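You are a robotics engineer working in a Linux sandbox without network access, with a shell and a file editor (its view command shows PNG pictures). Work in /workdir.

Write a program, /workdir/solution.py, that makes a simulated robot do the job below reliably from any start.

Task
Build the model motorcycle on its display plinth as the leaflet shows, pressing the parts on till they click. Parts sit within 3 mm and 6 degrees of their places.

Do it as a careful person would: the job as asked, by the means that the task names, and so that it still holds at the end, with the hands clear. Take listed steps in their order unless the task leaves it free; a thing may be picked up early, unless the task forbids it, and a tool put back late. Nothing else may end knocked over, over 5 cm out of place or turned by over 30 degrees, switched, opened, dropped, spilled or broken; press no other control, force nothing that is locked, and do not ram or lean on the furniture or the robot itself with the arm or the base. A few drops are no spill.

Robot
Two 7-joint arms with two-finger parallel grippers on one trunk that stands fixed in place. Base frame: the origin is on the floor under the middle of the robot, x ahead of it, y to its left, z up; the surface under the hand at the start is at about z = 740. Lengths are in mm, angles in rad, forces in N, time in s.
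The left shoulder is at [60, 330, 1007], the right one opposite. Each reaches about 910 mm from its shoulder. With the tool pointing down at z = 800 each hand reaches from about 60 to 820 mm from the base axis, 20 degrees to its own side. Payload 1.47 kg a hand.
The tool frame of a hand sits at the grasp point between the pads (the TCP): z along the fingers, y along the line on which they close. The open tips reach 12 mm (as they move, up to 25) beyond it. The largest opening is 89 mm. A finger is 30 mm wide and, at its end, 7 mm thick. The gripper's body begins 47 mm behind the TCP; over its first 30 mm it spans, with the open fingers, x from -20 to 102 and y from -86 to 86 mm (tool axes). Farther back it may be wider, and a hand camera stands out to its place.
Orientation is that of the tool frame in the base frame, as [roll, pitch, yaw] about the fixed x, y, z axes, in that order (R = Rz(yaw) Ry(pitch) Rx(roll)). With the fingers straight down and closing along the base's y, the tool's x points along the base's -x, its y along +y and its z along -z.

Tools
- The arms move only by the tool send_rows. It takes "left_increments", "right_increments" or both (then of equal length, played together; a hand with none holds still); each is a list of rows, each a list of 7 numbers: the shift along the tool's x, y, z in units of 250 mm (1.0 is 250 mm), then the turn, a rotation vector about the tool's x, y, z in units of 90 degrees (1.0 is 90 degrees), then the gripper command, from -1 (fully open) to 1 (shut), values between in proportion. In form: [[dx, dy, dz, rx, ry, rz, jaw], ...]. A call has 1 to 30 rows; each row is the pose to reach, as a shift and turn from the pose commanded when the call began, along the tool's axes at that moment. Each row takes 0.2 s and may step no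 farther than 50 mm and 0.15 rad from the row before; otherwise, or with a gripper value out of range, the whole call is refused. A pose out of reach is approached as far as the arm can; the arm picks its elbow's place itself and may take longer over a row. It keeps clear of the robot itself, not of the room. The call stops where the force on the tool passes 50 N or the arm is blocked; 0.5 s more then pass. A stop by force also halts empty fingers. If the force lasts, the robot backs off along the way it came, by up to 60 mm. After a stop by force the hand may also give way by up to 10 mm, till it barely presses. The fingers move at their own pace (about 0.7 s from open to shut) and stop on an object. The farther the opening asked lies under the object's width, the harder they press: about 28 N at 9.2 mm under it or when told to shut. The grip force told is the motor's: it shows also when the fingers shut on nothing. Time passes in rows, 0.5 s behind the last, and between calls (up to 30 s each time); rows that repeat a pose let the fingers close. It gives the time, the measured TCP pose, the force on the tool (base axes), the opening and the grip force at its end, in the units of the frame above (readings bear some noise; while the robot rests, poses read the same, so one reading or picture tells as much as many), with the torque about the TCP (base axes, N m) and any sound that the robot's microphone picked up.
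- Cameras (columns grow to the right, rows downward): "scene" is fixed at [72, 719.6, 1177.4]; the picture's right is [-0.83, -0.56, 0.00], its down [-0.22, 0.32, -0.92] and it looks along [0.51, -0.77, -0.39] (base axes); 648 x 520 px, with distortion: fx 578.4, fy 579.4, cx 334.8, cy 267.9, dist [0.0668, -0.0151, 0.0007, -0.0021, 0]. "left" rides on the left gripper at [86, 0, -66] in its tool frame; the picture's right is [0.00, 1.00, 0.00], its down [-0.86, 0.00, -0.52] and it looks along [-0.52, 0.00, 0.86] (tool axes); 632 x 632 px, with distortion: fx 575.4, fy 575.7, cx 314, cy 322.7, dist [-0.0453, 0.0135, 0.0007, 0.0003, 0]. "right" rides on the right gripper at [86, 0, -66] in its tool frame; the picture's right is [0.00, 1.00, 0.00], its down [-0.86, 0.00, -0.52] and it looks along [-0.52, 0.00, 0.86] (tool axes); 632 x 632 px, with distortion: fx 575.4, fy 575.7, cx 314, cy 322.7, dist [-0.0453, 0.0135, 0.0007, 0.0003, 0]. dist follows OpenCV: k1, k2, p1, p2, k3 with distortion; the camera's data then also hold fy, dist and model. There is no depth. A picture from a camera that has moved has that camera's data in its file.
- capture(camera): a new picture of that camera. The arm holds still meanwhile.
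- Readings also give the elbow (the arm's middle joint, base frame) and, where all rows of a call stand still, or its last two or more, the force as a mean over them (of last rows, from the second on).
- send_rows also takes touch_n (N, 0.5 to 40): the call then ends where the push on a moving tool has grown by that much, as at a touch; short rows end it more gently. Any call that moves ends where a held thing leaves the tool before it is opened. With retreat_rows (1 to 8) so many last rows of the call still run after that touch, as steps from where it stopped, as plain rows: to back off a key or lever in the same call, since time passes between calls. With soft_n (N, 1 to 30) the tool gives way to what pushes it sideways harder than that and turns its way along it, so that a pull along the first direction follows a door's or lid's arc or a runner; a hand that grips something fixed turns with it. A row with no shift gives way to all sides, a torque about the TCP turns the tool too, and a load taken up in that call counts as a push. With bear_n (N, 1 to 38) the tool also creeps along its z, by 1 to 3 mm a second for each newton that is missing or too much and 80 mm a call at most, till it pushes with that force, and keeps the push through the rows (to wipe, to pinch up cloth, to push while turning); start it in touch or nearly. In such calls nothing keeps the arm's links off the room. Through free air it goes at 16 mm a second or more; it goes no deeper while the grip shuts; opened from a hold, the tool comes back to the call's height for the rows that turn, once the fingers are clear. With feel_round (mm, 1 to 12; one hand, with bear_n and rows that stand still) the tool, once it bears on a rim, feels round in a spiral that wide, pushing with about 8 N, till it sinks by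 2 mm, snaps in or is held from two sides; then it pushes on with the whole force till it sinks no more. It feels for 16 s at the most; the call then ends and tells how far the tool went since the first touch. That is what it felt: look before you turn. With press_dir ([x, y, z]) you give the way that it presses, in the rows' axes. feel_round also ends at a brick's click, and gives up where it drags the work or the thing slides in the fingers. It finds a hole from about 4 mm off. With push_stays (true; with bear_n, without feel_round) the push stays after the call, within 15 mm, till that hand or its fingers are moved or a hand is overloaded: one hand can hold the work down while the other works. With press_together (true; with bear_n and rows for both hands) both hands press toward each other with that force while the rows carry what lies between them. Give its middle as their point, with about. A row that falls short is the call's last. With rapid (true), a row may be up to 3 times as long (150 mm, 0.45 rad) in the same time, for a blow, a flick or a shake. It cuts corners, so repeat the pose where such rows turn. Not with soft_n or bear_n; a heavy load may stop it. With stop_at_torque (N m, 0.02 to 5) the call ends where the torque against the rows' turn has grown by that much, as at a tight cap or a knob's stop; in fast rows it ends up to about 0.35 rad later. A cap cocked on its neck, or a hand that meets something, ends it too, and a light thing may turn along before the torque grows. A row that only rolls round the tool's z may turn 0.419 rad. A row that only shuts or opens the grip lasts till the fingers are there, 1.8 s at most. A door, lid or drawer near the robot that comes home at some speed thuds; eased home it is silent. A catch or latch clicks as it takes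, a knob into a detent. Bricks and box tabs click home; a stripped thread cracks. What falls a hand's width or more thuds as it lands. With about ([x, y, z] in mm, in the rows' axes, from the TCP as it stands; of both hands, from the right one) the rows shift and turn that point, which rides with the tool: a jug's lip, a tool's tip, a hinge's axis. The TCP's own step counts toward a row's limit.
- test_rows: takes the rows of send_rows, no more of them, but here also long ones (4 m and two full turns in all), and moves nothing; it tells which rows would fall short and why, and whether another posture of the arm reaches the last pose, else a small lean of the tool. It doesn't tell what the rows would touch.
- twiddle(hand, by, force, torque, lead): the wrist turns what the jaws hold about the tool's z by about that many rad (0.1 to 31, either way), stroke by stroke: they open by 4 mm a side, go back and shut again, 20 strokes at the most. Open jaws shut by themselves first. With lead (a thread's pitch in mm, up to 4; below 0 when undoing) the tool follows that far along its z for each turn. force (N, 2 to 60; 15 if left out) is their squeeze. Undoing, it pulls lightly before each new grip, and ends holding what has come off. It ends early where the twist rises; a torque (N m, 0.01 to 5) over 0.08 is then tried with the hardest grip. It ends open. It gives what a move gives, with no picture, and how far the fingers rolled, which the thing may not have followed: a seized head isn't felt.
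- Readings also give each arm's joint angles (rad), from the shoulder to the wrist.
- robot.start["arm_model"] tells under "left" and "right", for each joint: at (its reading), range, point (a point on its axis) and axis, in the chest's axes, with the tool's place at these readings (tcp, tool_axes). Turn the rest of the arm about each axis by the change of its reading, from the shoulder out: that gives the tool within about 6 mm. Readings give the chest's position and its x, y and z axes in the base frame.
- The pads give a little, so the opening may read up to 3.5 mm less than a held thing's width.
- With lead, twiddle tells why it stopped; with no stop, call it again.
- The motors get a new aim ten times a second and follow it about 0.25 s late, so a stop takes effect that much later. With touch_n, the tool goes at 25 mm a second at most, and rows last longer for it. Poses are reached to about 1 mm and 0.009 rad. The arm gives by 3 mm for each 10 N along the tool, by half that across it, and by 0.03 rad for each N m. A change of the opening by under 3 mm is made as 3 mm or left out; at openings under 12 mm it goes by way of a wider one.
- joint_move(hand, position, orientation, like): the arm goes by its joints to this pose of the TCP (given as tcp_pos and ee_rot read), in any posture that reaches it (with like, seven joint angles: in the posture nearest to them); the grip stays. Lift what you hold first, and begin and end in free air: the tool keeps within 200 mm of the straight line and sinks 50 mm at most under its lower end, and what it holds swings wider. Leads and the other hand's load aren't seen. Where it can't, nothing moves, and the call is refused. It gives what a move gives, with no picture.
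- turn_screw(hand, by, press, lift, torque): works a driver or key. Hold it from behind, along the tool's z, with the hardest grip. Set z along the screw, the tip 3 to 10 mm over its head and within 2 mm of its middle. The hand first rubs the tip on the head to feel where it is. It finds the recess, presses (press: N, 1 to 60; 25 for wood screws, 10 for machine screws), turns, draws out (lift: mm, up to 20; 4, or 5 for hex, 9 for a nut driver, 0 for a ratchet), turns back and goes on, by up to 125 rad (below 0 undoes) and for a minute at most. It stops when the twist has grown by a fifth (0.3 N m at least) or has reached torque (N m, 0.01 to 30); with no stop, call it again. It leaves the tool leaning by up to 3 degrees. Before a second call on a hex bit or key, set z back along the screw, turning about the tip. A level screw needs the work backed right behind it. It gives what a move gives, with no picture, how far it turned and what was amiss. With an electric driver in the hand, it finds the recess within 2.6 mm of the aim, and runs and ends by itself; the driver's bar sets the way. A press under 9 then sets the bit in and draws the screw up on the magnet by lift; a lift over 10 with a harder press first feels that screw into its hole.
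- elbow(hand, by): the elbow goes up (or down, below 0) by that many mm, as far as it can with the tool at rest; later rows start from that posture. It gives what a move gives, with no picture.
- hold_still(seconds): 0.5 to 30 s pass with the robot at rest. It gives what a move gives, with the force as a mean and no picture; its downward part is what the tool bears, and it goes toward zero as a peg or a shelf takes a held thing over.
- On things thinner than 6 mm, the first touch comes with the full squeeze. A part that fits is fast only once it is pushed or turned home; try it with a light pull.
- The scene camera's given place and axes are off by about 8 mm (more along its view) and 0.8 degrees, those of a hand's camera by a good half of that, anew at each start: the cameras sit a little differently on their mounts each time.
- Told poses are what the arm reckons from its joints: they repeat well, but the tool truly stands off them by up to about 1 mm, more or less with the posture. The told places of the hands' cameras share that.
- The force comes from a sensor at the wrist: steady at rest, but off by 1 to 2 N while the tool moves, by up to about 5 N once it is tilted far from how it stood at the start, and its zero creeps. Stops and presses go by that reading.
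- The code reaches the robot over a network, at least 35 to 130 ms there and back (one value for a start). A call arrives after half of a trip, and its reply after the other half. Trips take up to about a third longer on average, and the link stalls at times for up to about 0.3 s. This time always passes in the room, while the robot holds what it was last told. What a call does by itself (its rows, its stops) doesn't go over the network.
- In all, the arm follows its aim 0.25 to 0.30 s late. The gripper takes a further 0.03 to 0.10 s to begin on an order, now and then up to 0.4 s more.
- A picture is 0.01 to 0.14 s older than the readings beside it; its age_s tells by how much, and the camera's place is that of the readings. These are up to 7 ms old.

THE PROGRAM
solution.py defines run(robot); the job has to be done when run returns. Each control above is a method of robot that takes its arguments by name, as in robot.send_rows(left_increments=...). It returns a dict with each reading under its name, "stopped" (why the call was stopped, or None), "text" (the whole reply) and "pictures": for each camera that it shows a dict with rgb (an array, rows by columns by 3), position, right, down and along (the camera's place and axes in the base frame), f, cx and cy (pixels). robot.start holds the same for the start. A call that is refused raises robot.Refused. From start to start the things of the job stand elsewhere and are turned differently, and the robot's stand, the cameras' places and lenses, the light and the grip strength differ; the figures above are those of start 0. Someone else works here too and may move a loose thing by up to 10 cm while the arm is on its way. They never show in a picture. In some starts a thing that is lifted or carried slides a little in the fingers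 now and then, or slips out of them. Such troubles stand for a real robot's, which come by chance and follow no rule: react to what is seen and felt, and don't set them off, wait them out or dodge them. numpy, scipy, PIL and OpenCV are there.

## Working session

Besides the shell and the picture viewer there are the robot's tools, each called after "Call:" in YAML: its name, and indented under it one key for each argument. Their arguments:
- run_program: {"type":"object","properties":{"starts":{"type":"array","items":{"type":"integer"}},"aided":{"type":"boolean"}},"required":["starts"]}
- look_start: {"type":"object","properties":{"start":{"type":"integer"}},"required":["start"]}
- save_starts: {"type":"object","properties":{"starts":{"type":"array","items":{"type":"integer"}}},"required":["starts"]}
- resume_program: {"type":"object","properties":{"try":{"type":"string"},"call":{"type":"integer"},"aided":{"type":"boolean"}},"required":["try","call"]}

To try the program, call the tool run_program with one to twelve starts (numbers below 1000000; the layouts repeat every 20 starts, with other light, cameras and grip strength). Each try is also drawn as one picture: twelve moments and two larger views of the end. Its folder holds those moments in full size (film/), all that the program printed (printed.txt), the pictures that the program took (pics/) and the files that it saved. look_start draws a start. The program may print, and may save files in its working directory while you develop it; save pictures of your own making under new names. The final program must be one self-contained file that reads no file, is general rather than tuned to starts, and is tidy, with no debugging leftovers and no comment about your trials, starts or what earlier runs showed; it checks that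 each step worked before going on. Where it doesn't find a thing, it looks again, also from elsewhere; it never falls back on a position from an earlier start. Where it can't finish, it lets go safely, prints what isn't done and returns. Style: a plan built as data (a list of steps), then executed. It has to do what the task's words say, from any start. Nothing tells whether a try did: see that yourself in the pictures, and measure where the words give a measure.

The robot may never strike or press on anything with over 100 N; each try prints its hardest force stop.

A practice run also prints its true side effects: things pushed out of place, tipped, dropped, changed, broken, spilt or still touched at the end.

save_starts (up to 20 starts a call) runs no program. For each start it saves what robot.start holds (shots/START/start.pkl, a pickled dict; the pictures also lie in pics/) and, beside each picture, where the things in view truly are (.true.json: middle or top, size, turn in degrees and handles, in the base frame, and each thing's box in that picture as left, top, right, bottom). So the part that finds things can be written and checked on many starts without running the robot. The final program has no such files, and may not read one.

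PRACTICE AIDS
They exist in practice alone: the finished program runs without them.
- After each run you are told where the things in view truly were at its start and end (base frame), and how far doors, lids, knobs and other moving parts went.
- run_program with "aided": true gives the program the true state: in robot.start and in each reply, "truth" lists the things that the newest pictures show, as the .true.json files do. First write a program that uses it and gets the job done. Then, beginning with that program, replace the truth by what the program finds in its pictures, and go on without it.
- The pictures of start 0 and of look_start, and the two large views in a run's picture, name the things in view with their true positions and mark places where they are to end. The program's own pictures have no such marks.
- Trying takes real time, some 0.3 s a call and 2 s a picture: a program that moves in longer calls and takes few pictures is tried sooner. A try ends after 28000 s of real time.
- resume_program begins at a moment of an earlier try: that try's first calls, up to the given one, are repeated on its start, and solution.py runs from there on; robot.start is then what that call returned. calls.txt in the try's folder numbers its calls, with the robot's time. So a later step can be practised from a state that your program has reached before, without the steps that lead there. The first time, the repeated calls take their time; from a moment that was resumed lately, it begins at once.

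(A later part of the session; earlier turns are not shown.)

```bash
cd /workdir; cat src/h_job.py
```

```text
# ---------------------------------------------------------------- the job

BETWEEN_PADS = shift(0, 0, 15)
HELD_DOUBT = (0.4, 0.3, 0.3, 0.006, 0.006, 0.008)
SLID_DOUBT = (4, 0.7, 4, 0.1, 0.15, 0.1)
OFFERED_DOUBT = (2, 2, 2, 0.03, 0.03, 0.03)
PATIENCE = 3                                       # setbacks with one hold before the part is laid down
FIRM_PRESS, LIGHT_PRESS, STEADYING = 45, 9, 24     # N


class Job(Bench):
    """Fetches the parts, turns them upright where they have fallen, and mounts them."""

    def seat(self, step):
        return self.scene.plinth.pose @ step.seat

    # ------------------------------------------------------------ choosing a hold

    def room(self, place, grip, part):
        """How much room the gripper has when it takes a part at this place, and on its way there."""
        T, others = place @ grip.tool, self.scene.obstacles(part)
        if min(gap(gripper(T, width), self.scene.floors) for width in grip[1:3]) < 0.5:
            return -9
        least = gap(gripper(T, grip.width), others)
        for U in (T, T @ shift(0, 0, -18), T @ shift(0, 0, -40), shift(0, 0, 40) @ T @ shift(0, 0, -40)):
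            if least > -2:
                least = min(least, gap(gripper(U, grip.opening), others))
        return least

    def mounts(self, hand, step, grip, spare=10):
        """Whether a hand can mount a part that it holds like this."""
        seat = self.seat(step)
        return (slant(grip.tool) < 8 + max(27, *(slant(known.tool) for known in step.grips))
                and self.room(seat, grip, self.parts[step.name]) > 0.2 * spare - 1.5 and hand.reaches(seat @ grip.tool, spare))

    def holds(self, hand, step):
        """The holds with which a hand can mount a part: (the turn that relabels it, the hold after that, the same hold before)."""
        for spare in (10, 3):
            fit = [grip for grip in step.grips if self.mounts(hand, step, grip, spare)]
            if fit:
                break
        costs = [grip.cost + hand.strain(self.seat(step) @ grip.tool, spare) - 30 * spare for grip in fit]
        return [(twin, grip, grip._replace(tool=twin @ grip.tool, cost=cost)) for grip, cost in zip(fit, costs) for twin in step.twins]

    def choose(self, step):
        """The hand and hold to pick a part up with: if possible, those to mount it with."""
        part, holds, options = self.parts[step.name], {hand: self.holds(hand, step) for hand in self.hands}, []
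        for hand in self.hands:
            stretch = max(np.linalg.norm(point - hand.shoulder) for point in (part.middle, self.seat(step)[:3, 3]))
            options += [(same.cost + stretch + 3 * slant(part.pose @ same.tool) + apart(part.pose @ twin, np.eye(4))[1] / 9
                         + 60 * self.tried(part, hand, grip), hand, twin, grip)
                        for twin, grip, same in holds[hand] if slant(part.pose @ same.tool) < 35]
        best = np.inf,
        for cost, hand, twin, grip in sorted(options, key=lambda entry: entry[0]):
            if cost < best[0] and self.room(part.pose @ twin, grip, part) > 0.5:
                cost += hand.strain(part.pose @ twin @ grip.tool) / 2
                best = (cost, hand, twin, grip) if cost < best[0] else best
        if best[0] == np.inf:
            return self.choose_pinch(part, holds)
        _, hand, twin, grip = best
        part.pose = part.pose @ twin
        return hand, grip

    def choose_pinch(self, part, holds):
        """The hand and hold to pick a fallen part up with: if possible, so that the other hand can take it with one of the holds."""
        part.pose = min((part.pose @ twin for twin in part.twins), key=lambda T: abs(T[2, 1]))
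        hands = sorted(self.hands, key=lambda hand: np.linalg.norm(part.middle - hand.shoulder) / 4
                       + min((same.cost for _, _, same in holds[hand.other]), default=999))
        options = {}
        for grip in sorted(pinches(part.shape), key=lambda grip: grip.cost + 0.7 * slant(part.pose @ grip.tool)):
            if slant(part.pose @ grip.tool) < 42:
                options.setdefault(tuple(np.round(grip.tool[:3] / (0.1, 0.1, 0.1, 7)).flat), grip)
        fallback = []
        for grip in sorted(options.values(), key=lambda grip: sum(self.tried(part, hand, grip) for hand in hands))[:1200]:
            if len(fallback) < 80 and self.room(part.pose, grip, part) > 2 and clear_of(part.shape, grip):
                able = [hand for hand in hands if hand.reaches(part.pose @ grip.tool)]
                if able and any(side_by_side(grip, same) for _, _, same in holds[able[0].other] or holds[able[0]]):
                    return able[0], grip
                fallback += [(hand, grip) for hand in able[:1]]
        if not fallback:
            part.known = False
            raise Trouble(f'there is no way to take the {part.name}')
        return fallback[0]

    def tried(self, part, hand, grip):
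        """How often the hand has picked the part up about like this."""
        return sum(side == hand.side and near(T, grip.tool, 12, 25) for side, T in part.picks)

    # ------------------------------------------------------------ picking up

    def fetch(self, step):
        part = self.parts[step.name]
        hand, grip = self.choose(step)
        self.park(hand.other)
        hand.set_jaw(grip.opening)
        self.travel(hand, part.pose @ grip.tool @ shift(0, 0, -60))
        before = part.pose
        view = self.look(hand, {part: loose(part, LAID_DOUBT if part.pose[2, 2] > 0.99999 else SEATED_DOUBT)})
        log('laid', hand.side, 'cost', grip.cost, tw(inv(before) @ part.pose), part.score); shot(self, view, step.name + ' laid', [part])  #dev
        if part.score < MAYBE or not near(before @ shift(part.shape.middle), part.pose @ shift(part.shape.middle), 4, 6):
            part.pose, part.known = before, False
            raise Trouble(f'the {part.name} is not where it seemed to be')
        self.notice_missing(self.exposed())
        part.picks.append((hand.side, grip.tool))
        self.grasp(hand, part, grip)
        hand.go(shift(0, 0, 25) @ hand.tool, 9)
        self.look_at_load(hand, {})

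    def grasp(self, hand, part, grip):
        T = part.place @ grip.tool
        self.approach(hand, T, np.clip(tip(grip.width) + 6 - apply(inv(grip.tool), part.shape.vertices)[:, 2].min(), 15, 30))
        hand.spread(0)
        log('grasped', hand.width, grip.width, hand.read('finger_force'), tw(inv(T) @ hand.tool))  #dev
        if not max(grip.width - 4, 1.2) < hand.width < grip.width + 3:
            hand.spread(grip.opening)
            raise Trouble(f'the fingers missed the {part.name}')
        hand.take(part)

    def look_at_load(self, hand, free, thorough=False):
        """Finds out how the held part sits in the fingers."""
        part = hand.load
        before = part.pose
        view = self.look(hand, {part: (BETWEEN_PADS, HELD_DOUBT), **free})
        if part.score < SURE or thorough or part.finned or not near(before, part.pose, 1.5, 1.5):
            self.find_slide(view, part, before)
            self.look(hand, {part: (BETWEEN_PADS, np.divide(HELD_DOUBT, 5)), **free}, view)
        log('inhand', tw(part.pose @ inv(before)), part.score, 'plinth', tw(self.scene.plinth.pose)[[0, 1, 5]], self.scene.plinth.score); shot(self, view, part.name)  #dev
        if part.score < MAYBE:
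            part.pose, hand.setbacks = before, PATIENCE
            raise Trouble(f'it is not clear how the {part.name} sits in the fingers')

    def find_slide(self, view, part, before):
        """Moves a held part to where it has slid and turned between the pads, if the picture clearly shows that it has."""
        held, evidence, step = part.pose, part.evidence, np.clip(200 / part.shape.radius, 2.5, 8)
        starts = [shift(0, 0, 10) @ BETWEEN_PADS @ turn(axis, a) @ inv(BETWEEN_PADS) @ before
                  for axis, most in ((Y, 80), (X, 24), (Z, 24)) for a in np.arange(-most, most + 1, step)]
        part.known = False
        found = self.scene.search([view], part.shape, starts, (18, 3, 24), 1.5, 10, part.hand.tool)
        fingers = gripper(np.eye(4), part.hand.width)[:2]
        merit = self.best_fit([view], part, [held] + found, lambda: (BETWEEN_PADS, SLID_DOUBT),
                              lambda: 1 if sum(gap([finger], [(part.shape, part.pose)]) for finger in fingers) < 2.5 else 0.5)
        log('slid?', evidence, merit / evidence, part.score, tw(inv(BETWEEN_PADS) @ part.pose @ inv(before) @ BETWEEN_PADS))  #dev
        if merit < (1.1 if part.finned else 1.25) * evidence:
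            part.pose = held

    def free_spots(self, hand):
        """Poses of the tool, the best first, in which what it holds rests on the board, as nearly upright as it can."""
        part, bodies, spots = hand.load, hand.bodies(np.eye(4)), []

        def lowest(T, some):
            return min(apply(T @ U, shape.vertices)[:, 2].min() for shape, U in some)

        rests = [R @ inv(pose(part.pose[:3, :3])) for R in sorted(part.shape.rests([np.eye(4)]), key=lambda R: -R[2, 2])]
        tilt = next((T for T in rests if slant(T) < 42 and lowest(T, bodies) > lowest(T, bodies[-1:]) - 2), DOWN)
        for T in sorted((turn(Z, yaw) @ tilt for yaw in range(0, 360, 45)), key=lambda T: apart(T, hand.tool)[1])[:5]:
            middle, low = apply(T @ part.pose, part.shape.middle), lowest(T, bodies)
            spots += [shift(x - middle[0], y - middle[1], -low) @ T for x in range(-360, 361, 24) for y in range(-170, 51, 22)]
        costs = sum(weight * self.scene.lifts(bodies, spots, margin).clip(0, 8) for weight, margin in ((400, 8), (60, 20), (25, 40)))
        return [spots[k] for k in np.argsort(costs + [sum(apart(T, hand.tool)) for T in spots])]

    def put_down(self, hand):
        """Puts what the hand holds back where the kit had it, or else on a free spot."""
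        part, around = hand.load, self.scene.obstacles() + self.scene.floors
        homes = sorted((part.home @ twin @ inv(part.pose) for twin in part.twins), key=slant)
        spots = [T for T in homes if slant(T) < 42 and gap(hand.bodies(T), around) > -2] + self.free_spots(hand)
        goal = next(filter(hand.reaches, spots), spots[0])
        log('put down', part.name, tw(goal), slant(goal))  #dev
        self.park(hand.other)
        self.travel(hand, goal)
        hand.go(shift(0, 0, -15) @ goal, 5, touch_n=3)
        self.release(hand).known = False

    def release(self, hand, spare=12):
        part = hand.let_go()
        hand.spread(hand.width + spare)
        self.withdraw(hand)
        return part

    # ------------------------------------------------------------ from hand to hand

    def hold_of(self, hand):
        return Grip(inv(hand.load.pose), hand.width, hand.width + 9, 0)

    def next_holds(self, step, giver):
        """Holds for the other hand: first those to mount the part with, then those that let the giver take it back to that end."""
        part, taker, held = giver.load, giver.other, self.hold_of(giver)
        final = {hand: self.holds(hand, step) for hand in self.hands}
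        for twin, grip, same in sorted(final[taker], key=lambda hold: hold[2].cost + 20 * hold[2].tool[:3, 2] @ held.tool[:3, 2]):
            if side_by_side(held, same):
                yield twin, grip
        for grip in pinches(part.shape)[::3]:
            if side_by_side(held, grip) and clear_of(part.shape, grip) and any(side_by_side(grip, same) for _, _, same in final[giver]):
                yield np.eye(4), grip

    def meeting(self, giver, grip):
        """A place for the giver's part at which the other hand can take it with this hold, or None."""
        part, holds = giver.load, {giver: self.hold_of(giver), giver.other: grip}
        left, right = (holds[hand].tool for hand in self.hands)
        frame = shift((left + right)[:3, 3] / 2) @ facing((left - right)[:3, 2], (left + right)[:3, 2])
        bodies = [(part.shape, np.eye(4))] + [body for hold in holds.values() for back in (0, 100)
                                              for body in gripper(hold.tool @ shift(0, 0, -back), hold.opening)]
        ahead = apply(giver.site, self.scene.board.middle)[0].clip(420, 520)
        for forward, sideways in ((20, 0), (50, 0), (-10, 0), (20, 25), (20, -25), (90, 0), (180, 0), (270, 0)):
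            place = (inv(giver.site) @ shift(ahead, 0, BOARD_TOP + 150) @ turn(X, sideways) @ turn(Y, -forward)
                     @ facing(-Y, -Z) @ inv(frame))
            place = shift(0, 0, max(0, 35 + self.scene.lifts(bodies, [place])[0])) @ place
            if all(slant(place @ hold.tool) < 100 and hand.reaches(place @ hold.tool) for hand, hold in holds.items()):
                return place
        return None

    def hand_over(self, step, giver):
        part, taker = giver.load, giver.other
        self.look_at_load(giver, {})
        plans = ((twin, grip, self.meeting(giver, grip._replace(tool=twin @ grip.tool))) for twin, grip in self.next_holds(step, giver))
        twin, grip, place = next((plan for plan in plans if plan[2] is not None), (None,) * 3)
        if place is None:
            giver.setbacks = PATIENCE
            raise Trouble(f'the other hand cannot take the {part.name}')
        part.pose, place = part.pose @ twin, place @ twin
        log('handover', giver.side, 'cost', grip.cost, grip.width, tw(place @ grip.tool), tw(place @ inv(part.pose)))  #dev
        taker.set_jaw(grip.opening + 10)
        self.park(taker)
        self.travel(giver, place @ inv(part.pose))
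        self.travel(taker, shift(taker.site[1, :3] * taker.sign * 60) @ part.place @ grip.tool @ shift(0, 0, -170))
        for back in (110, 55):
            taker.go(part.place @ grip.tool @ shift(0, 0, -back), 25)
            before = part.pose
            view = self.look(taker, {part: loose(part, OFFERED_DOUBT)})
            if part.score < SURE:
                self.find_slide(view, part, before)
                self.look(taker, {part: loose(part, OFFERED_DOUBT)}, view)
            log('offered', tw(inv(before) @ part.pose), part.score); shot(self, view, part.name + ' offered')  #dev
        if part.score < LIKELY or gap(gripper(part.place @ grip.tool, grip.opening), gripper(giver.tool, giver.width)) < 0:
            raise Trouble(f'the {part.name} is not offered as it should be')
        taker.set_jaw(grip.opening)
        self.grasp(taker, part, grip)
        self.release(giver, 9)
        giver.go(shift(giver.site[1, :3] * giver.sign * 60) @ giver.tool @ shift(0, 0, -120))
        self.park(giver)

    # ------------------------------------------------------------ mounting

    def press(self, hand, down, zero, limit, rock=False):
        """Brings the push along down to the limit in steps, without pushing sideways. It ends early at the sound of a clip.

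        With rock, it sways by a millimetre along the model at each step, so that a narrow part doesn't jam on its pegs."""
        heard, start = len(self.link.sounds), hand.tool[:3, 3]
        outward = unit(np.cross(down, np.cross(start - hand.shoulder, down)))
        for _ in range(14):
            force = hand.force - zero
            push = -force @ down
            log('   push', limit, force, (hand.tool[:3, 3] - start) @ down)  #dev
            if limit and (push > limit - 2 or len(self.link.sounds) > heard or (hand.tool[:3, 3] - start) @ down > (6 if limit > LIGHT_PRESS else 16)):
                break
            if not limit and push < 4:
                break
            move = min(limit - push, 8 if push < 15 else 6) * (0.55 * down - 0.11 * outward) + 0.2 * (force + push * down)
            sway = (1, 1, -1, -1, 0) if rock and push > 8 else (0, 0)
            hand.send([shift(move * (1 if k else 0.6) + side * X) @ hand.tool for k, side in enumerate(sway)])

    def over_seat(self, hand, step, height):
        seat = self.seat(step)
        return seat @ shift(np.multiply(step.way, height)) @ inv(hand.load.pose)

    def align(self, hand, step, missed):
        """Brings the held part to just over its pegs."""
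        plinth, clear = self.scene.plinth, step.depth + (10 if step.depth < 10 else 4)
        self.travel(hand, self.over_seat(hand, step, 35))
        for k in range(5):
            self.look_at_load(hand, {plinth: loose(plinth, PLINTH_DOUBT)}, missed)
            self.check_plinth()
            goal = self.over_seat(hand, step, clear)
            log('at', tw(inv(self.seat(step)) @ hand.load.place))  #dev
            if k and near(hand.tool, goal, 2.5, 2.5):
                break
            if not self.mounts(hand, step, self.hold_of(hand), 0):
                raise Trouble(f'the {step.name} has slid too far in the fingers')
            aside = to_twist(inv(self.seat(step) @ shift(np.multiply(step.way, 25))) @ hand.load.place)
            if np.linalg.norm(aside[:2]) > 12 or np.linalg.norm(aside[3:]) > 0.07:
                self.travel(hand, self.over_seat(hand, step, 35))
            if hand.go(goal, 14):
                raise Trouble(f'the {step.name} met something on its way down')
        hand.go(self.over_seat(hand, step, step.depth + 2), 8)

    def insert(self, hand, step, missed):
        """Lowers the part onto its pegs and presses it as far as the grip allows."""
        part, down = hand.load, -self.seat(step)[:3, 2]
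        zero, heard = hand.force, len(self.link.sounds)

        def offset():
            log('height', tw(inv(self.seat(step)) @ part.place), hand.force - zero)  #dev
            return (inv(self.seat(step)) @ part.place)[:3, 3]

        offset()  #dev
        hand.send(line(hand.tool, self.over_seat(hand, step, 0), 4) + [shift(3 * down) @ self.over_seat(hand, step, 0)], touch_n=4)
        if offset()[2] > 1.5 or not step.press:
            self.press(hand, down, zero, LIGHT_PRESS)
        for limit in (LIGHT_PRESS + 3, LIGHT_PRESS + 6):
            if 2.8 < offset()[2] < min(step.depth - 1, 12):
                self.press(hand, down, zero, limit)
        if missed and offset()[2] > 3.2:
            self.press(hand, down, zero, 0)
            hand.send([hand.tool] * 3, bear_n=10, feel_round=2.5, press_dir=(down @ hand.tool[:3, :3]).tolist())
        if np.any(offset() * np.r_[np.sign(offset()[:2]), 1] > 3.2) and len(self.link.sounds) == heard:
            hand.go(shift(-20 * down) @ hand.tool, 8)
            part.misses += 1
            raise Trouble(f'the {step.name} missed its pegs')
        if step.press and not step.press.steadied and len(self.link.sounds) == heard:
            self.press(hand, down, zero, float(hand.read('finger_force')))
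        self.press(hand, down, zero, 0)
        self.release(hand, step.grips[0].opening - step.grips[0].width)
        part.pose, part.base = step.seat, self.scene.plinth
        part.fast = bool(step.press) and 'snap' in self.link.sounds[heard:]

    def check_plinth(self):
        """Checks that the last picture showed the plinth, and what is on it, in place."""
        plinth = self.scene.plinth
        things = [thing for thing in self.scene.things if plinth in (thing, thing.base)]
        if sum(thing.score * thing.seen for thing in things) < MAYBE * sum(thing.seen for thing in things):
            plinth.known = False
            raise Trouble('the plinth is no longer where it was')
        self.notice_missing([part for part in self.exposed() if part.base])

    def inspect(self, hand, step):
        """Makes sure by sight that a part sits in its place."""
        part, plinth = self.parts[step.name], self.scene.plinth
        view = self.look(hand, {part: loose(part, SEATED_DOUBT), plinth: loose(plinth, PLINTH_DOUBT)})
        log('after', tw(inv(step.seat) @ part.pose), part.score, 'plinth', tw(plinth.pose)[[0, 1, 5]]); shot(self, view, step.name + ' after', [part])  #dev
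        if not part.fast and (part.score < LIKELY or not self.sits(step)):
            part.pose, part.base, part.known = part.place, None, False
            raise Trouble(f'the {step.name} does not sit in its place')
        part.pose = step.seat

    def sits(self, step):
        """Whether a part was last seen on its pegs; till it is pressed, one with a clip may stand a little high and askew."""
        part = self.parts[step.name]
        middle = shift(part.shape.middle)
        leeway = (4.5, 9) if step.press and not part.pokes else (2.8, 9 if len(step.twins) > 2 else 6)
        return any(near(self.seat(step) @ middle, part.place @ twin @ middle, *leeway) for twin in step.twins)

    def touch(self, hand, step):
        """Sets the shut fingertips on the spot where a part is pressed; returns the force reading in free air."""
        spot = self.seat(step) @ shift(step.press.point)
        back = unit(np.cross(Z, hand.shoulder - spot[:3, 3]))
        poses = [about(spot[:3, 3], turn(back, lean)) @ spot @ turn(Z, step.press.yaw + flip) @ DOWN @ shift(0, 0, -tip(0))
                 for lean, flip in product((0, 12, 24), (0, 180))]
        for T in sorted(poses, key=lambda T: 20 * slant(T) + hand.strain(T)):
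            if (gap(gripper(T @ shift(0, 0, -6), 0), self.scene.obstacles()) > 1 and hand.reaches(T)
                    and gap(gripper(T, 0), hand.other.bodies(hand.other.tool)) > 10):
                hand.spread(0)
                self.travel(hand, T @ shift(0, 0, -30))
                self.approach(hand, T @ shift(0, 0, -5), 15)
                zero = hand.force
                if not hand.go(T @ shift(0, 0, 5), 3, touch_n=4):
                    raise Trouble(f'the fingertips did not find the {step.name}')
                log('touch', tw(inv(T) @ hand.tool))  #dev
                return zero
        raise Trouble(f'the {step.name} cannot be reached to press it')

    def steady(self, hand):
        """Holds the saddle down, so that a push far out at the front doesn't lever the frame off the plinth."""
        self.touch(hand, next(step for step in PLAN if step.name == 'saddle')._replace(press=Press((-10, 0, 12.3), 90)))
        way = -Z - 0.2 * unit((hand.tool[:3, 3] - hand.shoulder) * [1, 1, 0])
        hand.send([hand.tool] * 6, bear_n=STEADYING, push_stays=True, press_dir=(way @ hand.tool[:3, :3]).tolist())
        log('steady', hand.force)  #dev

    def poke(self, step):
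        """Presses a part with the fingertips, as hard as a clip may need and at a new slant each time; tells whether one clicked."""
        spot = apply(self.seat(step), step.press.point)
        hand = self.right if step.press.steadied else min(self.hands, key=lambda hand: np.linalg.norm(spot - hand.shoulder))
        self.park(hand.other)
        heard, zero = len(self.link.sounds), self.touch(hand, step)
        if step.press.steadied:
            self.steady(hand.other)
        ahead = step.press.ahead + (0, 0.1, -0.1)[self.parts[step.name].pokes % 3]
        self.press(hand, unit(ahead * X - Z), zero, FIRM_PRESS, step.press.steadied)
        self.withdraw(hand, 70)
        if step.press.steadied:
            self.withdraw(hand.other, 70)
        return 'snap' in self.link.sounds[heard:]

    def click_home(self, step):
        part = self.parts[step.name]
        part.fast = self.poke(step)
        if not part.fast:
            part.pokes += 1
            part.pose, part.base, part.known = part.place, None, False
            raise Trouble(f'the {step.name} has not clicked')

    def open_clips(self):
        """How many clips were heard to spring open and not to take again."""
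        return sum(part.fast for part in self.parts.values()) - self.link.sounds.count('snap') + self.link.sounds.count('pop')

    def mend_clips(self):
        """Presses the parts again, from the top down, till the clips that sprang open have taken."""
        for step in reversed(PLAN):
            if self.parts[step.name].fast and self.open_clips() > 0:
                with suppress(Trouble):
                    self.poke(step)

    # ------------------------------------------------------------ step by step

    def to_do(self):
        return [step for step, part in zip(PLAN, self.parts.values())
                if not part.base or step.press and not part.fast and part.pokes < 3]

    def carry_out(self, step):
        part = self.parts[step.name]
        for hand in self.hands:
            if hand.load and (hand.load is not part or hand.setbacks >= PATIENCE):
                self.put_down(hand)
                return
        if not part.base:
            if not part.hand:
                self.fetch(step)
            for _ in range(3):
                if not self.mounts(part.hand, step, self.hold_of(part.hand), 0):
                    self.hand_over(step, part.hand)
            hand = part.hand
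            self.park(hand.other)
            self.align(hand, step, part.misses > 0)
            self.insert(hand, step, part.misses > 0)
            self.inspect(hand, step)
        if step.press and not part.fast:
            self.click_home(step)

    def review(self):
        """Looks at the finished model from the side, to see that the parts without a clip have stayed on their pegs."""
        hand, plinth = self.left, self.scene.plinth
        self.park(hand.other)
        hand.set_jaw(OPEN)
        self.face(hand, apply(plinth.pose, (-60, 0, 95)), 90, -10)
        view = self.look(hand, {plinth: loose(plinth, PLINTH_DOUBT)})
        log('review', {p.name: (round(float(p.score), 2), int(p.seen)) for p in self.parts.values() if not p.fast}); shot(self, view, 'review')  #dev
        self.notice_missing([part for step, part in zip(PLAN, self.parts.values()) if not step.press and step.twins is not ROLL])

    def find_missing(self):
        """Finds what isn't known; a part that turns out to be on its pegs counts as put there."""
        for thing in sorted(self.scene.things, key=lambda thing: -thing.shape.radius):
            if not thing.known:
                self.locate(thing)
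        for step, part in zip(PLAN, self.parts.values()):
            if not part.hand and not part.base and self.sits(step):
                part.pose, part.base = step.seat, self.scene.plinth

    def recover(self):
        """Gets the hands into free air after something has gone wrong."""
        for hand in sorted(self.hands, key=lambda hand: bool(hand.load)):
            hand.setbacks += 1
            if gap(hand.bodies(hand.tool), self.scene.obstacles() + self.scene.floors + hand.other.bodies(hand.other.tool)) < 10:
                with suppress(Trouble):
                    self.withdraw(hand)

    def build(self):
        setbacks = Counter()
        while self.to_do():
            heard = len(self.link.sounds)
            try:
                self.find_missing()
                for step in self.to_do()[:1]:
                    log('#####', step.name, setbacks[step.name])  #dev
                    self.carry_out(step)
                    save(self, step.name)  #dev
                if not self.to_do():
                    self.review()
            except Trouble as trouble:
                log('TROUBLE', trouble)  #dev
                self.recover()
                setbacks.update(step.name for step in self.to_do()[:1])
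                if max(setbacks.values(), default=0) > 9:
                    raise Stuck(trouble) from trouble
            if 'pop' in self.link.sounds[heard:]:
                self.mend_clips()

    def finish(self):
        """Lets go of everything and takes the hands away."""
        for hand in sorted(self.hands, key=lambda hand: bool(hand.load)):
            with suppress(Trouble):
                if hand.load:
                    self.put_down(hand)
                self.park(hand)

    def shortfalls(self):
        return ([f'the {step.name} is not on' if not part.base else f'the {step.name} was not heard to click'
                 for step, part in zip(PLAN, self.parts.values()) if not part.base or step.press and not part.fast]
                + ['a clip sprang open and was not heard to take again'] * self.open_clips())


def run(robot):
    robot = Spy(robot)  #dev
    job, reasons = Job(robot), []
    try:
        job.survey()
        job.build()
    except (Trouble, Stuck) as trouble:
        reasons.append(str(trouble))
    job.finish()
    reasons += job.shortfalls()
    log('END', job.link.sounds, job.open_clips(), reasons)  #dev
    print('Not done: ' + '; '.join(reasons) if reasons else 'The motorcycle is built.')
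```

```bash
cd /workdir; cat src/g_job.py; cat src/f_plan.py
```

```text
# ---------------------------------------------------------------- moving about and looking

BOARD_TOP = 746
LAID_DOUBT = (3, 3, 0.2, 0.003, 0.003, 0.05)
LOOSE_DOUBT = (6, 6, 6, 0.15, 0.15, 0.15)
PLINTH_DOUBT = (1.5, 1.5, 0.05, 0.0005, 0.0005, 0.005)
SEATED_DOUBT = (1.5, 1.5, 1, 0.02, 0.02, 0.02)


class Bench:
    """The two hands over the board: how they get about, and how they find things."""

    def __init__(self, robot):
        self.link, self.scene = Link(robot), Scene()
        self.hands = self.left, self.right = Hand(self.link, 'left'), Hand(self.link, 'right')
        self.left.other, self.right.other = self.right, self.left
        self.parts = {step.name: Thing(step.name, step.solids, shift(*step.laid, 0), step.twins) for step in PLAN}
        self.scene.things += self.parts.values()

    # ------------------------------------------------------------ getting about

    def route(self, hand, goal):
        """A path that leads over everything to the goal, or above it; None if the arm can't go it."""
        start, other = hand.tool, hand.other.bodies(hand.other.tool)
        lowest = 20 if all(thing.known for thing in self.scene.things) else 115
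        joints = hand.follow(line(start, goal), hand.read('joint angles'))
        extras = sorted((0, 360, -360), key=lambda extra: abs(extra + (0 if joints is None else hand.spin * np.degrees(joints[6]))))
        for clear, extra in product((30, 15) if hand.load else (15,), extras):
            direct = [start] + line(start, goal, 10, extra)
            need = (self.scene.lifts(hand.bodies(np.eye(4)), direct, 14, lowest) + clear).clip(0)
            lift = (need - 6 * np.abs(np.subtract.outer(*[np.arange(len(need))] * 2))).max(1)
            raised = [shift(0, 0, h) @ T for h, T in zip(lift, direct)]
            path = line(start, raised[0]) if lift[0] > 1 else []
            for T, after in zip(raised[1:], raised[2:] + [None]):
                if after is None or len(line(path[-1] if path else start, after, 45)) > 1:
                    path.append(T)
            path += line(raised[-1], shift(0, 0, need[-1]) @ goal, 25)
            if all(gap(hand.bodies(T), other) > 10 for T in path) and hand.can_go(path):
                return path
        return None

    def travel(self, hand, goal):
        """Goes to the goal, or as far above it as things demand: straight, or by way of an easy posture."""
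        easy = inv(hand.site) @ shift(400, hand.sign * 300, BOARD_TOP + 280) @ facing(-Z, X)
        for detour in (None, easy, pose(goal[:3, :3], easy[:3, 3]), 'by the joints'):
            if detour is not None: log('swing', hand.side, tw(goal), isinstance(detour, str))  #dev
            if isinstance(detour, str):
                hand.unwind(easy)
            elif detour is not None:
                self.take_route(hand, detour)
            if self.take_route(hand, goal):
                return
        raise Trouble(f'the {hand.side} hand does not get to where it is needed')

    def take_route(self, hand, goal):
        path = self.route(hand, goal)
        if path and 'force' in (hand.send(path) or ''):
            raise Trouble(f'the {hand.side} hand met something on its way')
        return bool(path) and near(hand.tool, path[-1], 4, 4)

    def approach(self, hand, goal, back):
        """Goes from above to the goal, the last stretch along the tool and feeling its way."""
        if hand.go(goal @ shift(0, 0, -back), 18) or hand.go(goal, 5, touch_n=6) and apart(hand.tool, goal)[0] > 2.5:
            raise Trouble(f'the {hand.side} hand touched something too early')

    def withdraw(self, hand, back=55):
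        """Draws the fingers back; a load goes straight up, lest it hook on the model."""
        hand.go(shift(0, 0, back) @ hand.tool if hand.load else hand.tool @ shift(0, 0, -back), 15)

    def park(self, hand):
        """Takes a hand out of the other's way, with its fingers down."""
        if hand.sign * hand.told[1, 3] < 400 or hand.tool[2, 3] < 230:
            spot = apply(inv(hand.site), (360, hand.sign * 440, BOARD_TOP + 260))
            self.travel(hand, shift(spot) @ facing(-Z, hand.tool[:3, 0] + 0.5 * Y))

    def aim(self, hand, point, distance, yaw, lean):
        """The tool's pose, turned and leant from straight down, from which the camera looks at a point."""
        R = turn(Z, yaw) @ turn(Y, lean) @ DOWN
        return shift(point - apply(R @ hand.mount, (0, 0, distance))) @ R

    def face(self, hand, point, yaw, lean):
        """Brings the camera to look at a point about like this, as the arm's reach allows."""
        inward = unit((hand.shoulder - point) * [1, 1, 0])
        goals = [self.aim(hand, point + nearer * inward, 300, yaw + by, lean) for nearer in range(0, 200, 40) for by in (0, 30, -30)]
        self.travel(hand, next((goal for goal in goals if hand.reaches(goal, 15)), goals[-1]))

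    # ------------------------------------------------------------ looking

    def look(self, hand, free, view=None):
        """Takes a picture, fits the free things to it and corrects the hand's idea of its own place."""
        view, things = view or hand.view(), self.scene.things
        self.scene.fit([view], {}, COARSE[1:])
        self.scene.fit([view], free, COARSE[1:], only=[thing for thing in things if thing in free or thing.base in free])
        hand.site = view.told @ inv(camera(view) @ inv(hand.mount))
        return view

    def views_of(self, point, distance, count=3):
        """Pictures of a point from several sides."""
        hand = min(self.hands, key=lambda hand: np.linalg.norm(point - hand.shoulder) + 300 * bool(hand.load))
        self.park(hand.other)
        if not hand.load:
            hand.set_jaw(OPEN)
        views, yaw = [], np.degrees(np.arctan2(-hand.tool[1, 0], -hand.tool[0, 0]))
        for by, lean in ((0, 25), (0, -10), (80, 10), (-80, 10), (140, 0), (-140, 0), (70, 30), (-70, 30), (180, 25), (0, 40)):
            goals = [self.aim(hand, point, distance + farther, yaw + by, lean) for farther in range(0, 200, 20)]
            lifts = self.scene.lifts(hand.bodies(np.eye(4)), goals) + 15
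            if len(views) < count and self.take_route(hand, goals[lifts.clip(0).argmin()]):
                views.append(hand.view())
        if views:
            self.scene.fit(views, {})
        return views

    def find_board(self, hand):
        """Finds the plinth, and by it the board: in the first picture, or else from other places."""
        scene = self.scene
        for spot in (None, (380, 100), (380, -60), (460, 220), (300, 100)):
            if spot:
                hand.other.go(inv(hand.other.site) @ shift(340, -hand.sign * 440, BOARD_TOP + 330) @ DOWN)
                hand.go(inv(hand.site) @ shift(spot[0], hand.sign * spot[1], BOARD_TOP + 330) @ DOWN)
            view = hand.view(None if spot else self.link.robot.start['pictures'][hand.side])
            for thing in scene.things:
                thing.known = False
            starts = [shift(570, 0, BOARD_TOP) @ turn(Z, a) for a in range(-120, -59, 2)]
            hand.site = hand.mean_site = scene.search([view], scene.plinth.shape, starts, (200, 320, 0), 3)[0]
            for thing in scene.things:
                thing.known = True
            scene.fit([view], {}, COARSE, calibrate=True, only=scene.things[:2])
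            log('board', hand.side, spot, tw(hand.site), scene.plinth.score, scene.plinth.seen, scene.board.score)  #dev
            if scene.plinth.score > MAYBE:
                return view
            hand.site, hand.mean_site, hand.mount = np.eye(4), np.eye(4), hand.told_mount
        raise Trouble('the plinth is not to be seen')

    def calibrate(self, hand, view):
        """Looks at the hand's half of the board from several sides, to learn how the camera sits and what is where."""
        scene, views = self.scene, [view]
        centre, end = hand.shoulder[0].clip(-170, 170), -hand.sign * 330
        for x, yaw, lean in ((centre, 90, 30), (end, 90, 0), (centre, 180, 20), (end, 240, 25), (centre, 270, 0)):
            with suppress(Trouble):
                self.face(hand, np.array([x, -75, 20]), 90 + hand.sign * yaw, lean)
                views.append(hand.view())
                scene.fit(views, {}, COARSE[1:], calibrate=True, only=scene.things[:2])
        if len(views) < 4:
            raise Trouble(f'the {hand.side} hand cannot look the board over')
        scene.fit(views, {part: loose(part, (0.5, 0.5, 0.1, 0.001, 0.001, 0.01)) for part in self.parts.values()}, calibrate=True)
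        log('cal', hand.side, tw(inv(hand.told_mount) @ hand.mount), tw(hand.site))  #dev
        return views

    def survey(self):
        first = [self.find_board(hand) for hand in self.hands]
        views = []
        for hand, view in reversed(list(zip(self.hands, first))):
            self.park(hand.other)
            views += self.calibrate(hand, view)
        self.scene.fit(views, {}, FINE[-1:])
        log('survey', {p.name: round(float(p.score), 2) for p in self.parts.values() if p.score < 0.7}); save(self, 'cal', views)  #dev
        for part in self.parts.values():
            part.known = part.score > LIKELY

    def exposed(self):
        """The parts that no clipped part has built in yet."""
        return list(takewhile(lambda part: not part.fast, reversed(self.parts.values())))

    def notice_missing(self, parts):
        """Checks that the last picture showed those of the parts that it should have shown. Each alarm raises the bar for the next."""
        missing = [part for part in parts if part.seen > 40 and part.score < ABSENT - 0.15 * part.alarms and not part.hand]
        for part in missing:
            part.pose, part.base, part.known = part.place, None, False
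            part.alarms += 1
        if missing:
            raise Trouble(f'the {missing[0].name} is no longer where it was')

    def best_fit(self, views, thing, starts, freedom, odds=lambda: 1):
        """Fits a thing from several starting poses and keeps the best, weighted by its odds (0 to 1); returns its merit."""
        best, only = (0, 0, 0, thing.pose), [other for other in self.scene.things if thing in (other, other.base)]
        tries = [(T, COARSE) for T in starts]
        if thing.finned:
            tries += [(T @ shift(0, 0, k * FIN_PITCH / 2), FINE[1:]) for T in starts[:4] for k in range(-4, 5)]
        thing.known = True
        for thing.pose, levels in tries:
            self.scene.fit(views, {thing: freedom()}, levels, doubt=np.zeros(6), only=only)
            if thing.evidence > best[0] and (merit := thing.evidence * odds()) > best[0]:
                best = merit, thing.score, thing.seen, thing.pose
        merit, thing.score, thing.seen, thing.pose = best
        return merit

    def recognise(self, views, thing, spot, half, anyhow):
        """Puts a thing where it fits the pictures best, within half of the spot; returns its score."""
        scene, shape, thing.known = self.scene, thing.shape, False
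        rise = scene.heights(half + shape.radius / 2)[tuple((spot[:2] / 4 + 200).astype(int))].clip(10, 170) / 2 if anyhow else 0
        starts = [shift(*(spot - apply(T, shape.middle))[:2], rise - 3 - apply(T, shape.vertices)[:, 2].min()) @ T
                  for T in thing.turns(anyhow) if thing is not scene.plinth or T[2, 2] > 0.999]
        cell = max(half / 40, 2, shape.radius / 12 if anyhow else min(4, shape.radius / 25))
        found = scene.search(views, shape, starts, (half, half, max(rise, 3)), cell, 30 if anyhow else 12)
        maps = [scene.unexplained(view, 1) for view in views]
        self.best_fit(views, thing, found, lambda: loose(thing, LOOSE_DOUBT),
                      lambda: scene.credible(thing, views, maps) * (1 if thing.pose[2, 2] > 0.99 else 0.93))
        log('recognise', thing.name, half, anyhow, len(starts), thing.score, thing.middle, thing.pose[2, :3])  #dev
        thing.known = thing.score > MAYBE
        return thing.score

    def locate(self, thing):
        """Looks for a thing that isn't where it was: first about there, then farther and farther away. A find is checked from near."""
        last = thing.middle * [1, 1, 0]
        spots = [last] + sorted(map(np.array, product(range(-480, 481, 240), (-180, 50), [0])), key=lambda spot: np.linalg.norm(spot - last))
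        best = LIKELY, None
        for spot, ways in [(last, (False, True))] + [(spot, [anyhow]) for anyhow in (False, True) for spot in spots[1:]]:
            views = self.views_of(spot + 20 * Z, 340)
            save(self, 'locate ' + thing.name, views)  #dev
            for anyhow in ways:
                if len(views) > 1 and self.recognise(views, thing, spot, 140, anyhow) > MAYBE:
                    find = thing.middle
                    close = self.views_of(find, 140 + 1.4 * thing.shape.radius) or views
                    save(self, 'close ' + thing.name, close)  #dev
                    for in_any_way in (False, True):
                        if self.recognise(close, thing, find, 14, in_any_way) > SURE:
                            shot(self, close[0], 'found ' + thing.name, [thing])  #dev
                            return
                        best = max(best, (thing.score, thing.pose), key=lambda entry: entry[0])
                thing.known = False
            if best[1] is not None and (best[0] > LIKELY + 0.1 or spot is spots[-1]):
                thing.pose, thing.known = best[1], True
                log('recognised at last', best[0])  #dev
                return
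        raise Stuck(f'the {thing.name} is nowhere to be seen')

# ---------------------------------------------------------------- the plan

Grip = namedtuple('Grip', 'tool width opening cost')
Press = namedtuple('Press', 'point yaw steadied ahead', defaults=[False, 0])
Step = namedtuple('Step', 'name solids laid seat depth grips press twins way', defaults=[None, (np.eye(4),), Z])
Step.__doc__ = """One part: its model, where the kit lays it on the board, its seat on the plinth, how deep its pegs go in,
how to hold it, where to press it if it has a clip, the turns that leave it the same, and the side that it comes in from."""


def grips(tips, width, across=Y, spare=14, leans=(0, 8, 15, 30), beyond=0):
    """Ways to hold an upright part from above with the fingertips at or beyond a point, closing along across."""
    x = np.cross(across, -Z)
    T = shift(tips) @ facing(np.cross(x, across), x)
    rise = 0.26 if tips[2] < 10 else 0      # mm for each degree of lean, to keep the fingers' corners off the ground
    return [Grip(shift(0, 0, rise * lean) @ T @ turn(Y, tilt) @ turn(Z, flip) @ shift(0, 0, beyond - tip(width)),
                 width, width + spare, 6 * lean + flip / 9)
            for lean in leans if rise * lean < 5 for tilt in sorted({lean, -lean}) for flip in (0, 180)]


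@lru_cache
def pinches(shape):
    """All ways to take a shape between the pads that don't let it twist out of them."""
    cell, found = 1.5, []
    axis = np.arange(-np.ceil(shape.radius / cell) - 14, np.ceil(shape.radius / cell) + 15) * cell
    centre, pad = (len(axis) // 2,) * 2, np.ones((36, 23))
    ramps = [np.float32(slope * ramp) for slope in (0.25, -0.25) for ramp in (axis[None], axis[:, None])]

    def between_pads(near, far):
        return cv2.erode(near, pad, anchor=(11, 34)), cv2.dilate(far, pad, anchor=(11, 34))

    for closing in [np.eye(4)] + [turn(Y, a) @ turn(Z, 90) for a in range(0, 180, 30)]:
        depths = shape.depths(shift(shape.middle) @ closing, axis)
        for angle in range(0, 360, 15):
            spin = cv2.getRotationMatrix2D(centre, -angle, 1)
            near, far = (cv2.warpAffine(depth, spin, depth.shape, flags=cv2.INTER_NEAREST, borderMode=cv2.BORDER_REPLICATE)
                         for depth in depths)
            low, high = between_pads(near, far)
            rocked = [0.97 * np.diff(between_pads(near + ramp, far + ramp), axis=0)[0] - (high - low) for ramp in ramps]
            firm = cv2.dilate(far - near, np.r_[np.ones((10, 13)), np.zeros((3, 13))].astype(np.uint8), anchor=(6, 12))
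            steady, broad = np.min(rocked, 0) > -0.4, np.mean(rocked, 0)
            for i, j in 3 * np.argwhere((steady & (firm > high - low - 1) & (firm > 2.5) & (firm < 70))[::3, ::3]):
                width, tips = float(firm[i, j]), np.array([axis[j], (low[i, j] + high[i, j]) / 2, axis[i]])
                tool = shift(shape.middle) @ closing @ turn(Y, angle) @ shift(tips - tip(width) * Z)
                found.append(Grip(tool, width, width + 12, np.linalg.norm(tips - 10 * Z) + 100 / width + 20 / (1 + broad[i, j])))
    return sorted(found, key=lambda grip: grip.cost)


def clear_of(shape, grip):
    """Whether the open gripper gets round a shape for this hold."""
    return all(gap(gripper(grip.tool @ shift(0, 0, -back), grip.opening), [(shape, np.eye(4))], 4) > 1.5 for back in (0, 20))


def side_by_side(first, second):
    """Whether two hands can have these holds at once, and each come and go."""
    if first.tool[:3, 2] @ second.tool[:3, 2] > 0.2:
        return False
    return all(gap(gripper(stays.tool, stays.width), gripper(goes.tool @ shift(0, 0, -back), width), 4) > 2.5
               for stays, goes in ((first, second), (second, first))
               for back, width in ((0, goes.width), (0, goes.opening), (20, goes.opening)))


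HALF_TURN = (np.eye(4), turn(Z, 180))
SPIN = tuple(turn(Z, a) for a in range(0, 360, 15))
ROLL = tuple(about((0, 0, 53.2), turn(Y, a)) @ T for T in HALF_TURN for a in range(0, 360, 15))

ROUND_GRIPS = grips((0, 0, 16), 27.6, leans=(0, 8, 15)) + grips((0, 0, 21), 27.6, leans=(30, 45, 58, 66, 75), beyond=3)
LAMP_GRIPS = grips((6, 0, 18), 28) + grips((5, 0, 27.85), 28, leans=(45, 58, 66, 75), beyond=7)

PLAN = [
    Step('wide wheel', WIDE_WHEEL, (-320, 60), shift(-136, 0, 16), 20, grips((0, 0, 78), 29), twins=ROLL),
    Step('frame', FRAME, (-111.8, -120), shift(-29.8, 0, 36), 13, grips((-38, 0, 42), 47.6), Press((21.8, 0, 4), 0)),
    Step('engine', ENGINE, (95.8, -120), shift(-7.2, 0, 40), 10, grips((12, 1, 8), 46), Press((17, 0, 42), 90)),
    Step('rear cylinder', CYLINDER, (185, -110), shift(-4.65, 0, 78.5) @ turn(Y, -22.5), 13, ROUND_GRIPS, twins=SPIN),
    Step('front cylinder', CYLINDER, (185, -172), shift(24.35, 0, 78.5) @ turn(Y, 22.5), 13, ROUND_GRIPS, twins=SPIN),
    Step('exhaust', EXHAUST, (-91.1, -213.4), shift(-42.1, -36.4, 40), 6,
         grips((8.1, -2, 29), 5.8, (0.96, -0.248, -0.133)), Press((-16, -8, 25.7), 90)),
    Step('backbone', BACKBONE, (338.15, -85), shift(10.85, 0, 100), 6, grips((14, 0, 25), 14, spare=10), Press((12, 0, 38), 0)),
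    Step('fender', FENDER, (-324.65, -55), shift(-134.65, 0, 77), 6, grips((8, 0, 38.5), 36), Press((8, 0, 54), 90)),
    Step('saddle', SADDLE, (-378.7, -150), shift(-66, 0, 118.7), 6, grips((-8, 0, 1.5), 50), Press((8, 0, 12.3), 0)),
    Step('tank', TANK, (84, -205), shift(22.5, 0, 138), 6, grips((8, 0, 1.5), 55), Press((2, 0, 27), 0)),
    Step('narrow wheel', NARROW_WHEEL, (320, 60), shift(136, 0, 16), 20, grips((0, 0, 78), 23.2), twins=ROLL, way=(0.3, 0, 1)),
    Step('fork', FORK, (350.2, -13), shift(125.2, 0, 58), 10, grips((-40, 0, 95), 46), Press((-55, 0, 113), 90, True)),
    Step('lamp', LAMP, (269.5, -185), shift(112.5, 0, 132), 6, LAMP_GRIPS, Press((-3, 0, 41.5), 90, True)),
    Step('handlebar', HANDLEBAR, (384.7, -180), shift(82.6, 0, 163), 6,
         grips((0.3, 0, 9.5), 10.4, X, spare=10), Press((0, 0, 23.8), 180, True, 0.1)),
    Step('right pannier', PANNIER, (-375, -213), shift(-140, -40, 80), 6, grips((0, -5, 12), 56.8, -X), twins=HALF_TURN),
    Step('left pannier', PANNIER, (-280, -213), shift(-140, 40, 80), 6, grips((0, 5, 12), 56.8, X), twins=HALF_TURN),
    Step('pillion pad', PAD, (-280, -150), shift(-127, 0, 131), 6, grips((0, 0, 1.5), 32), twins=HALF_TURN),
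]
```

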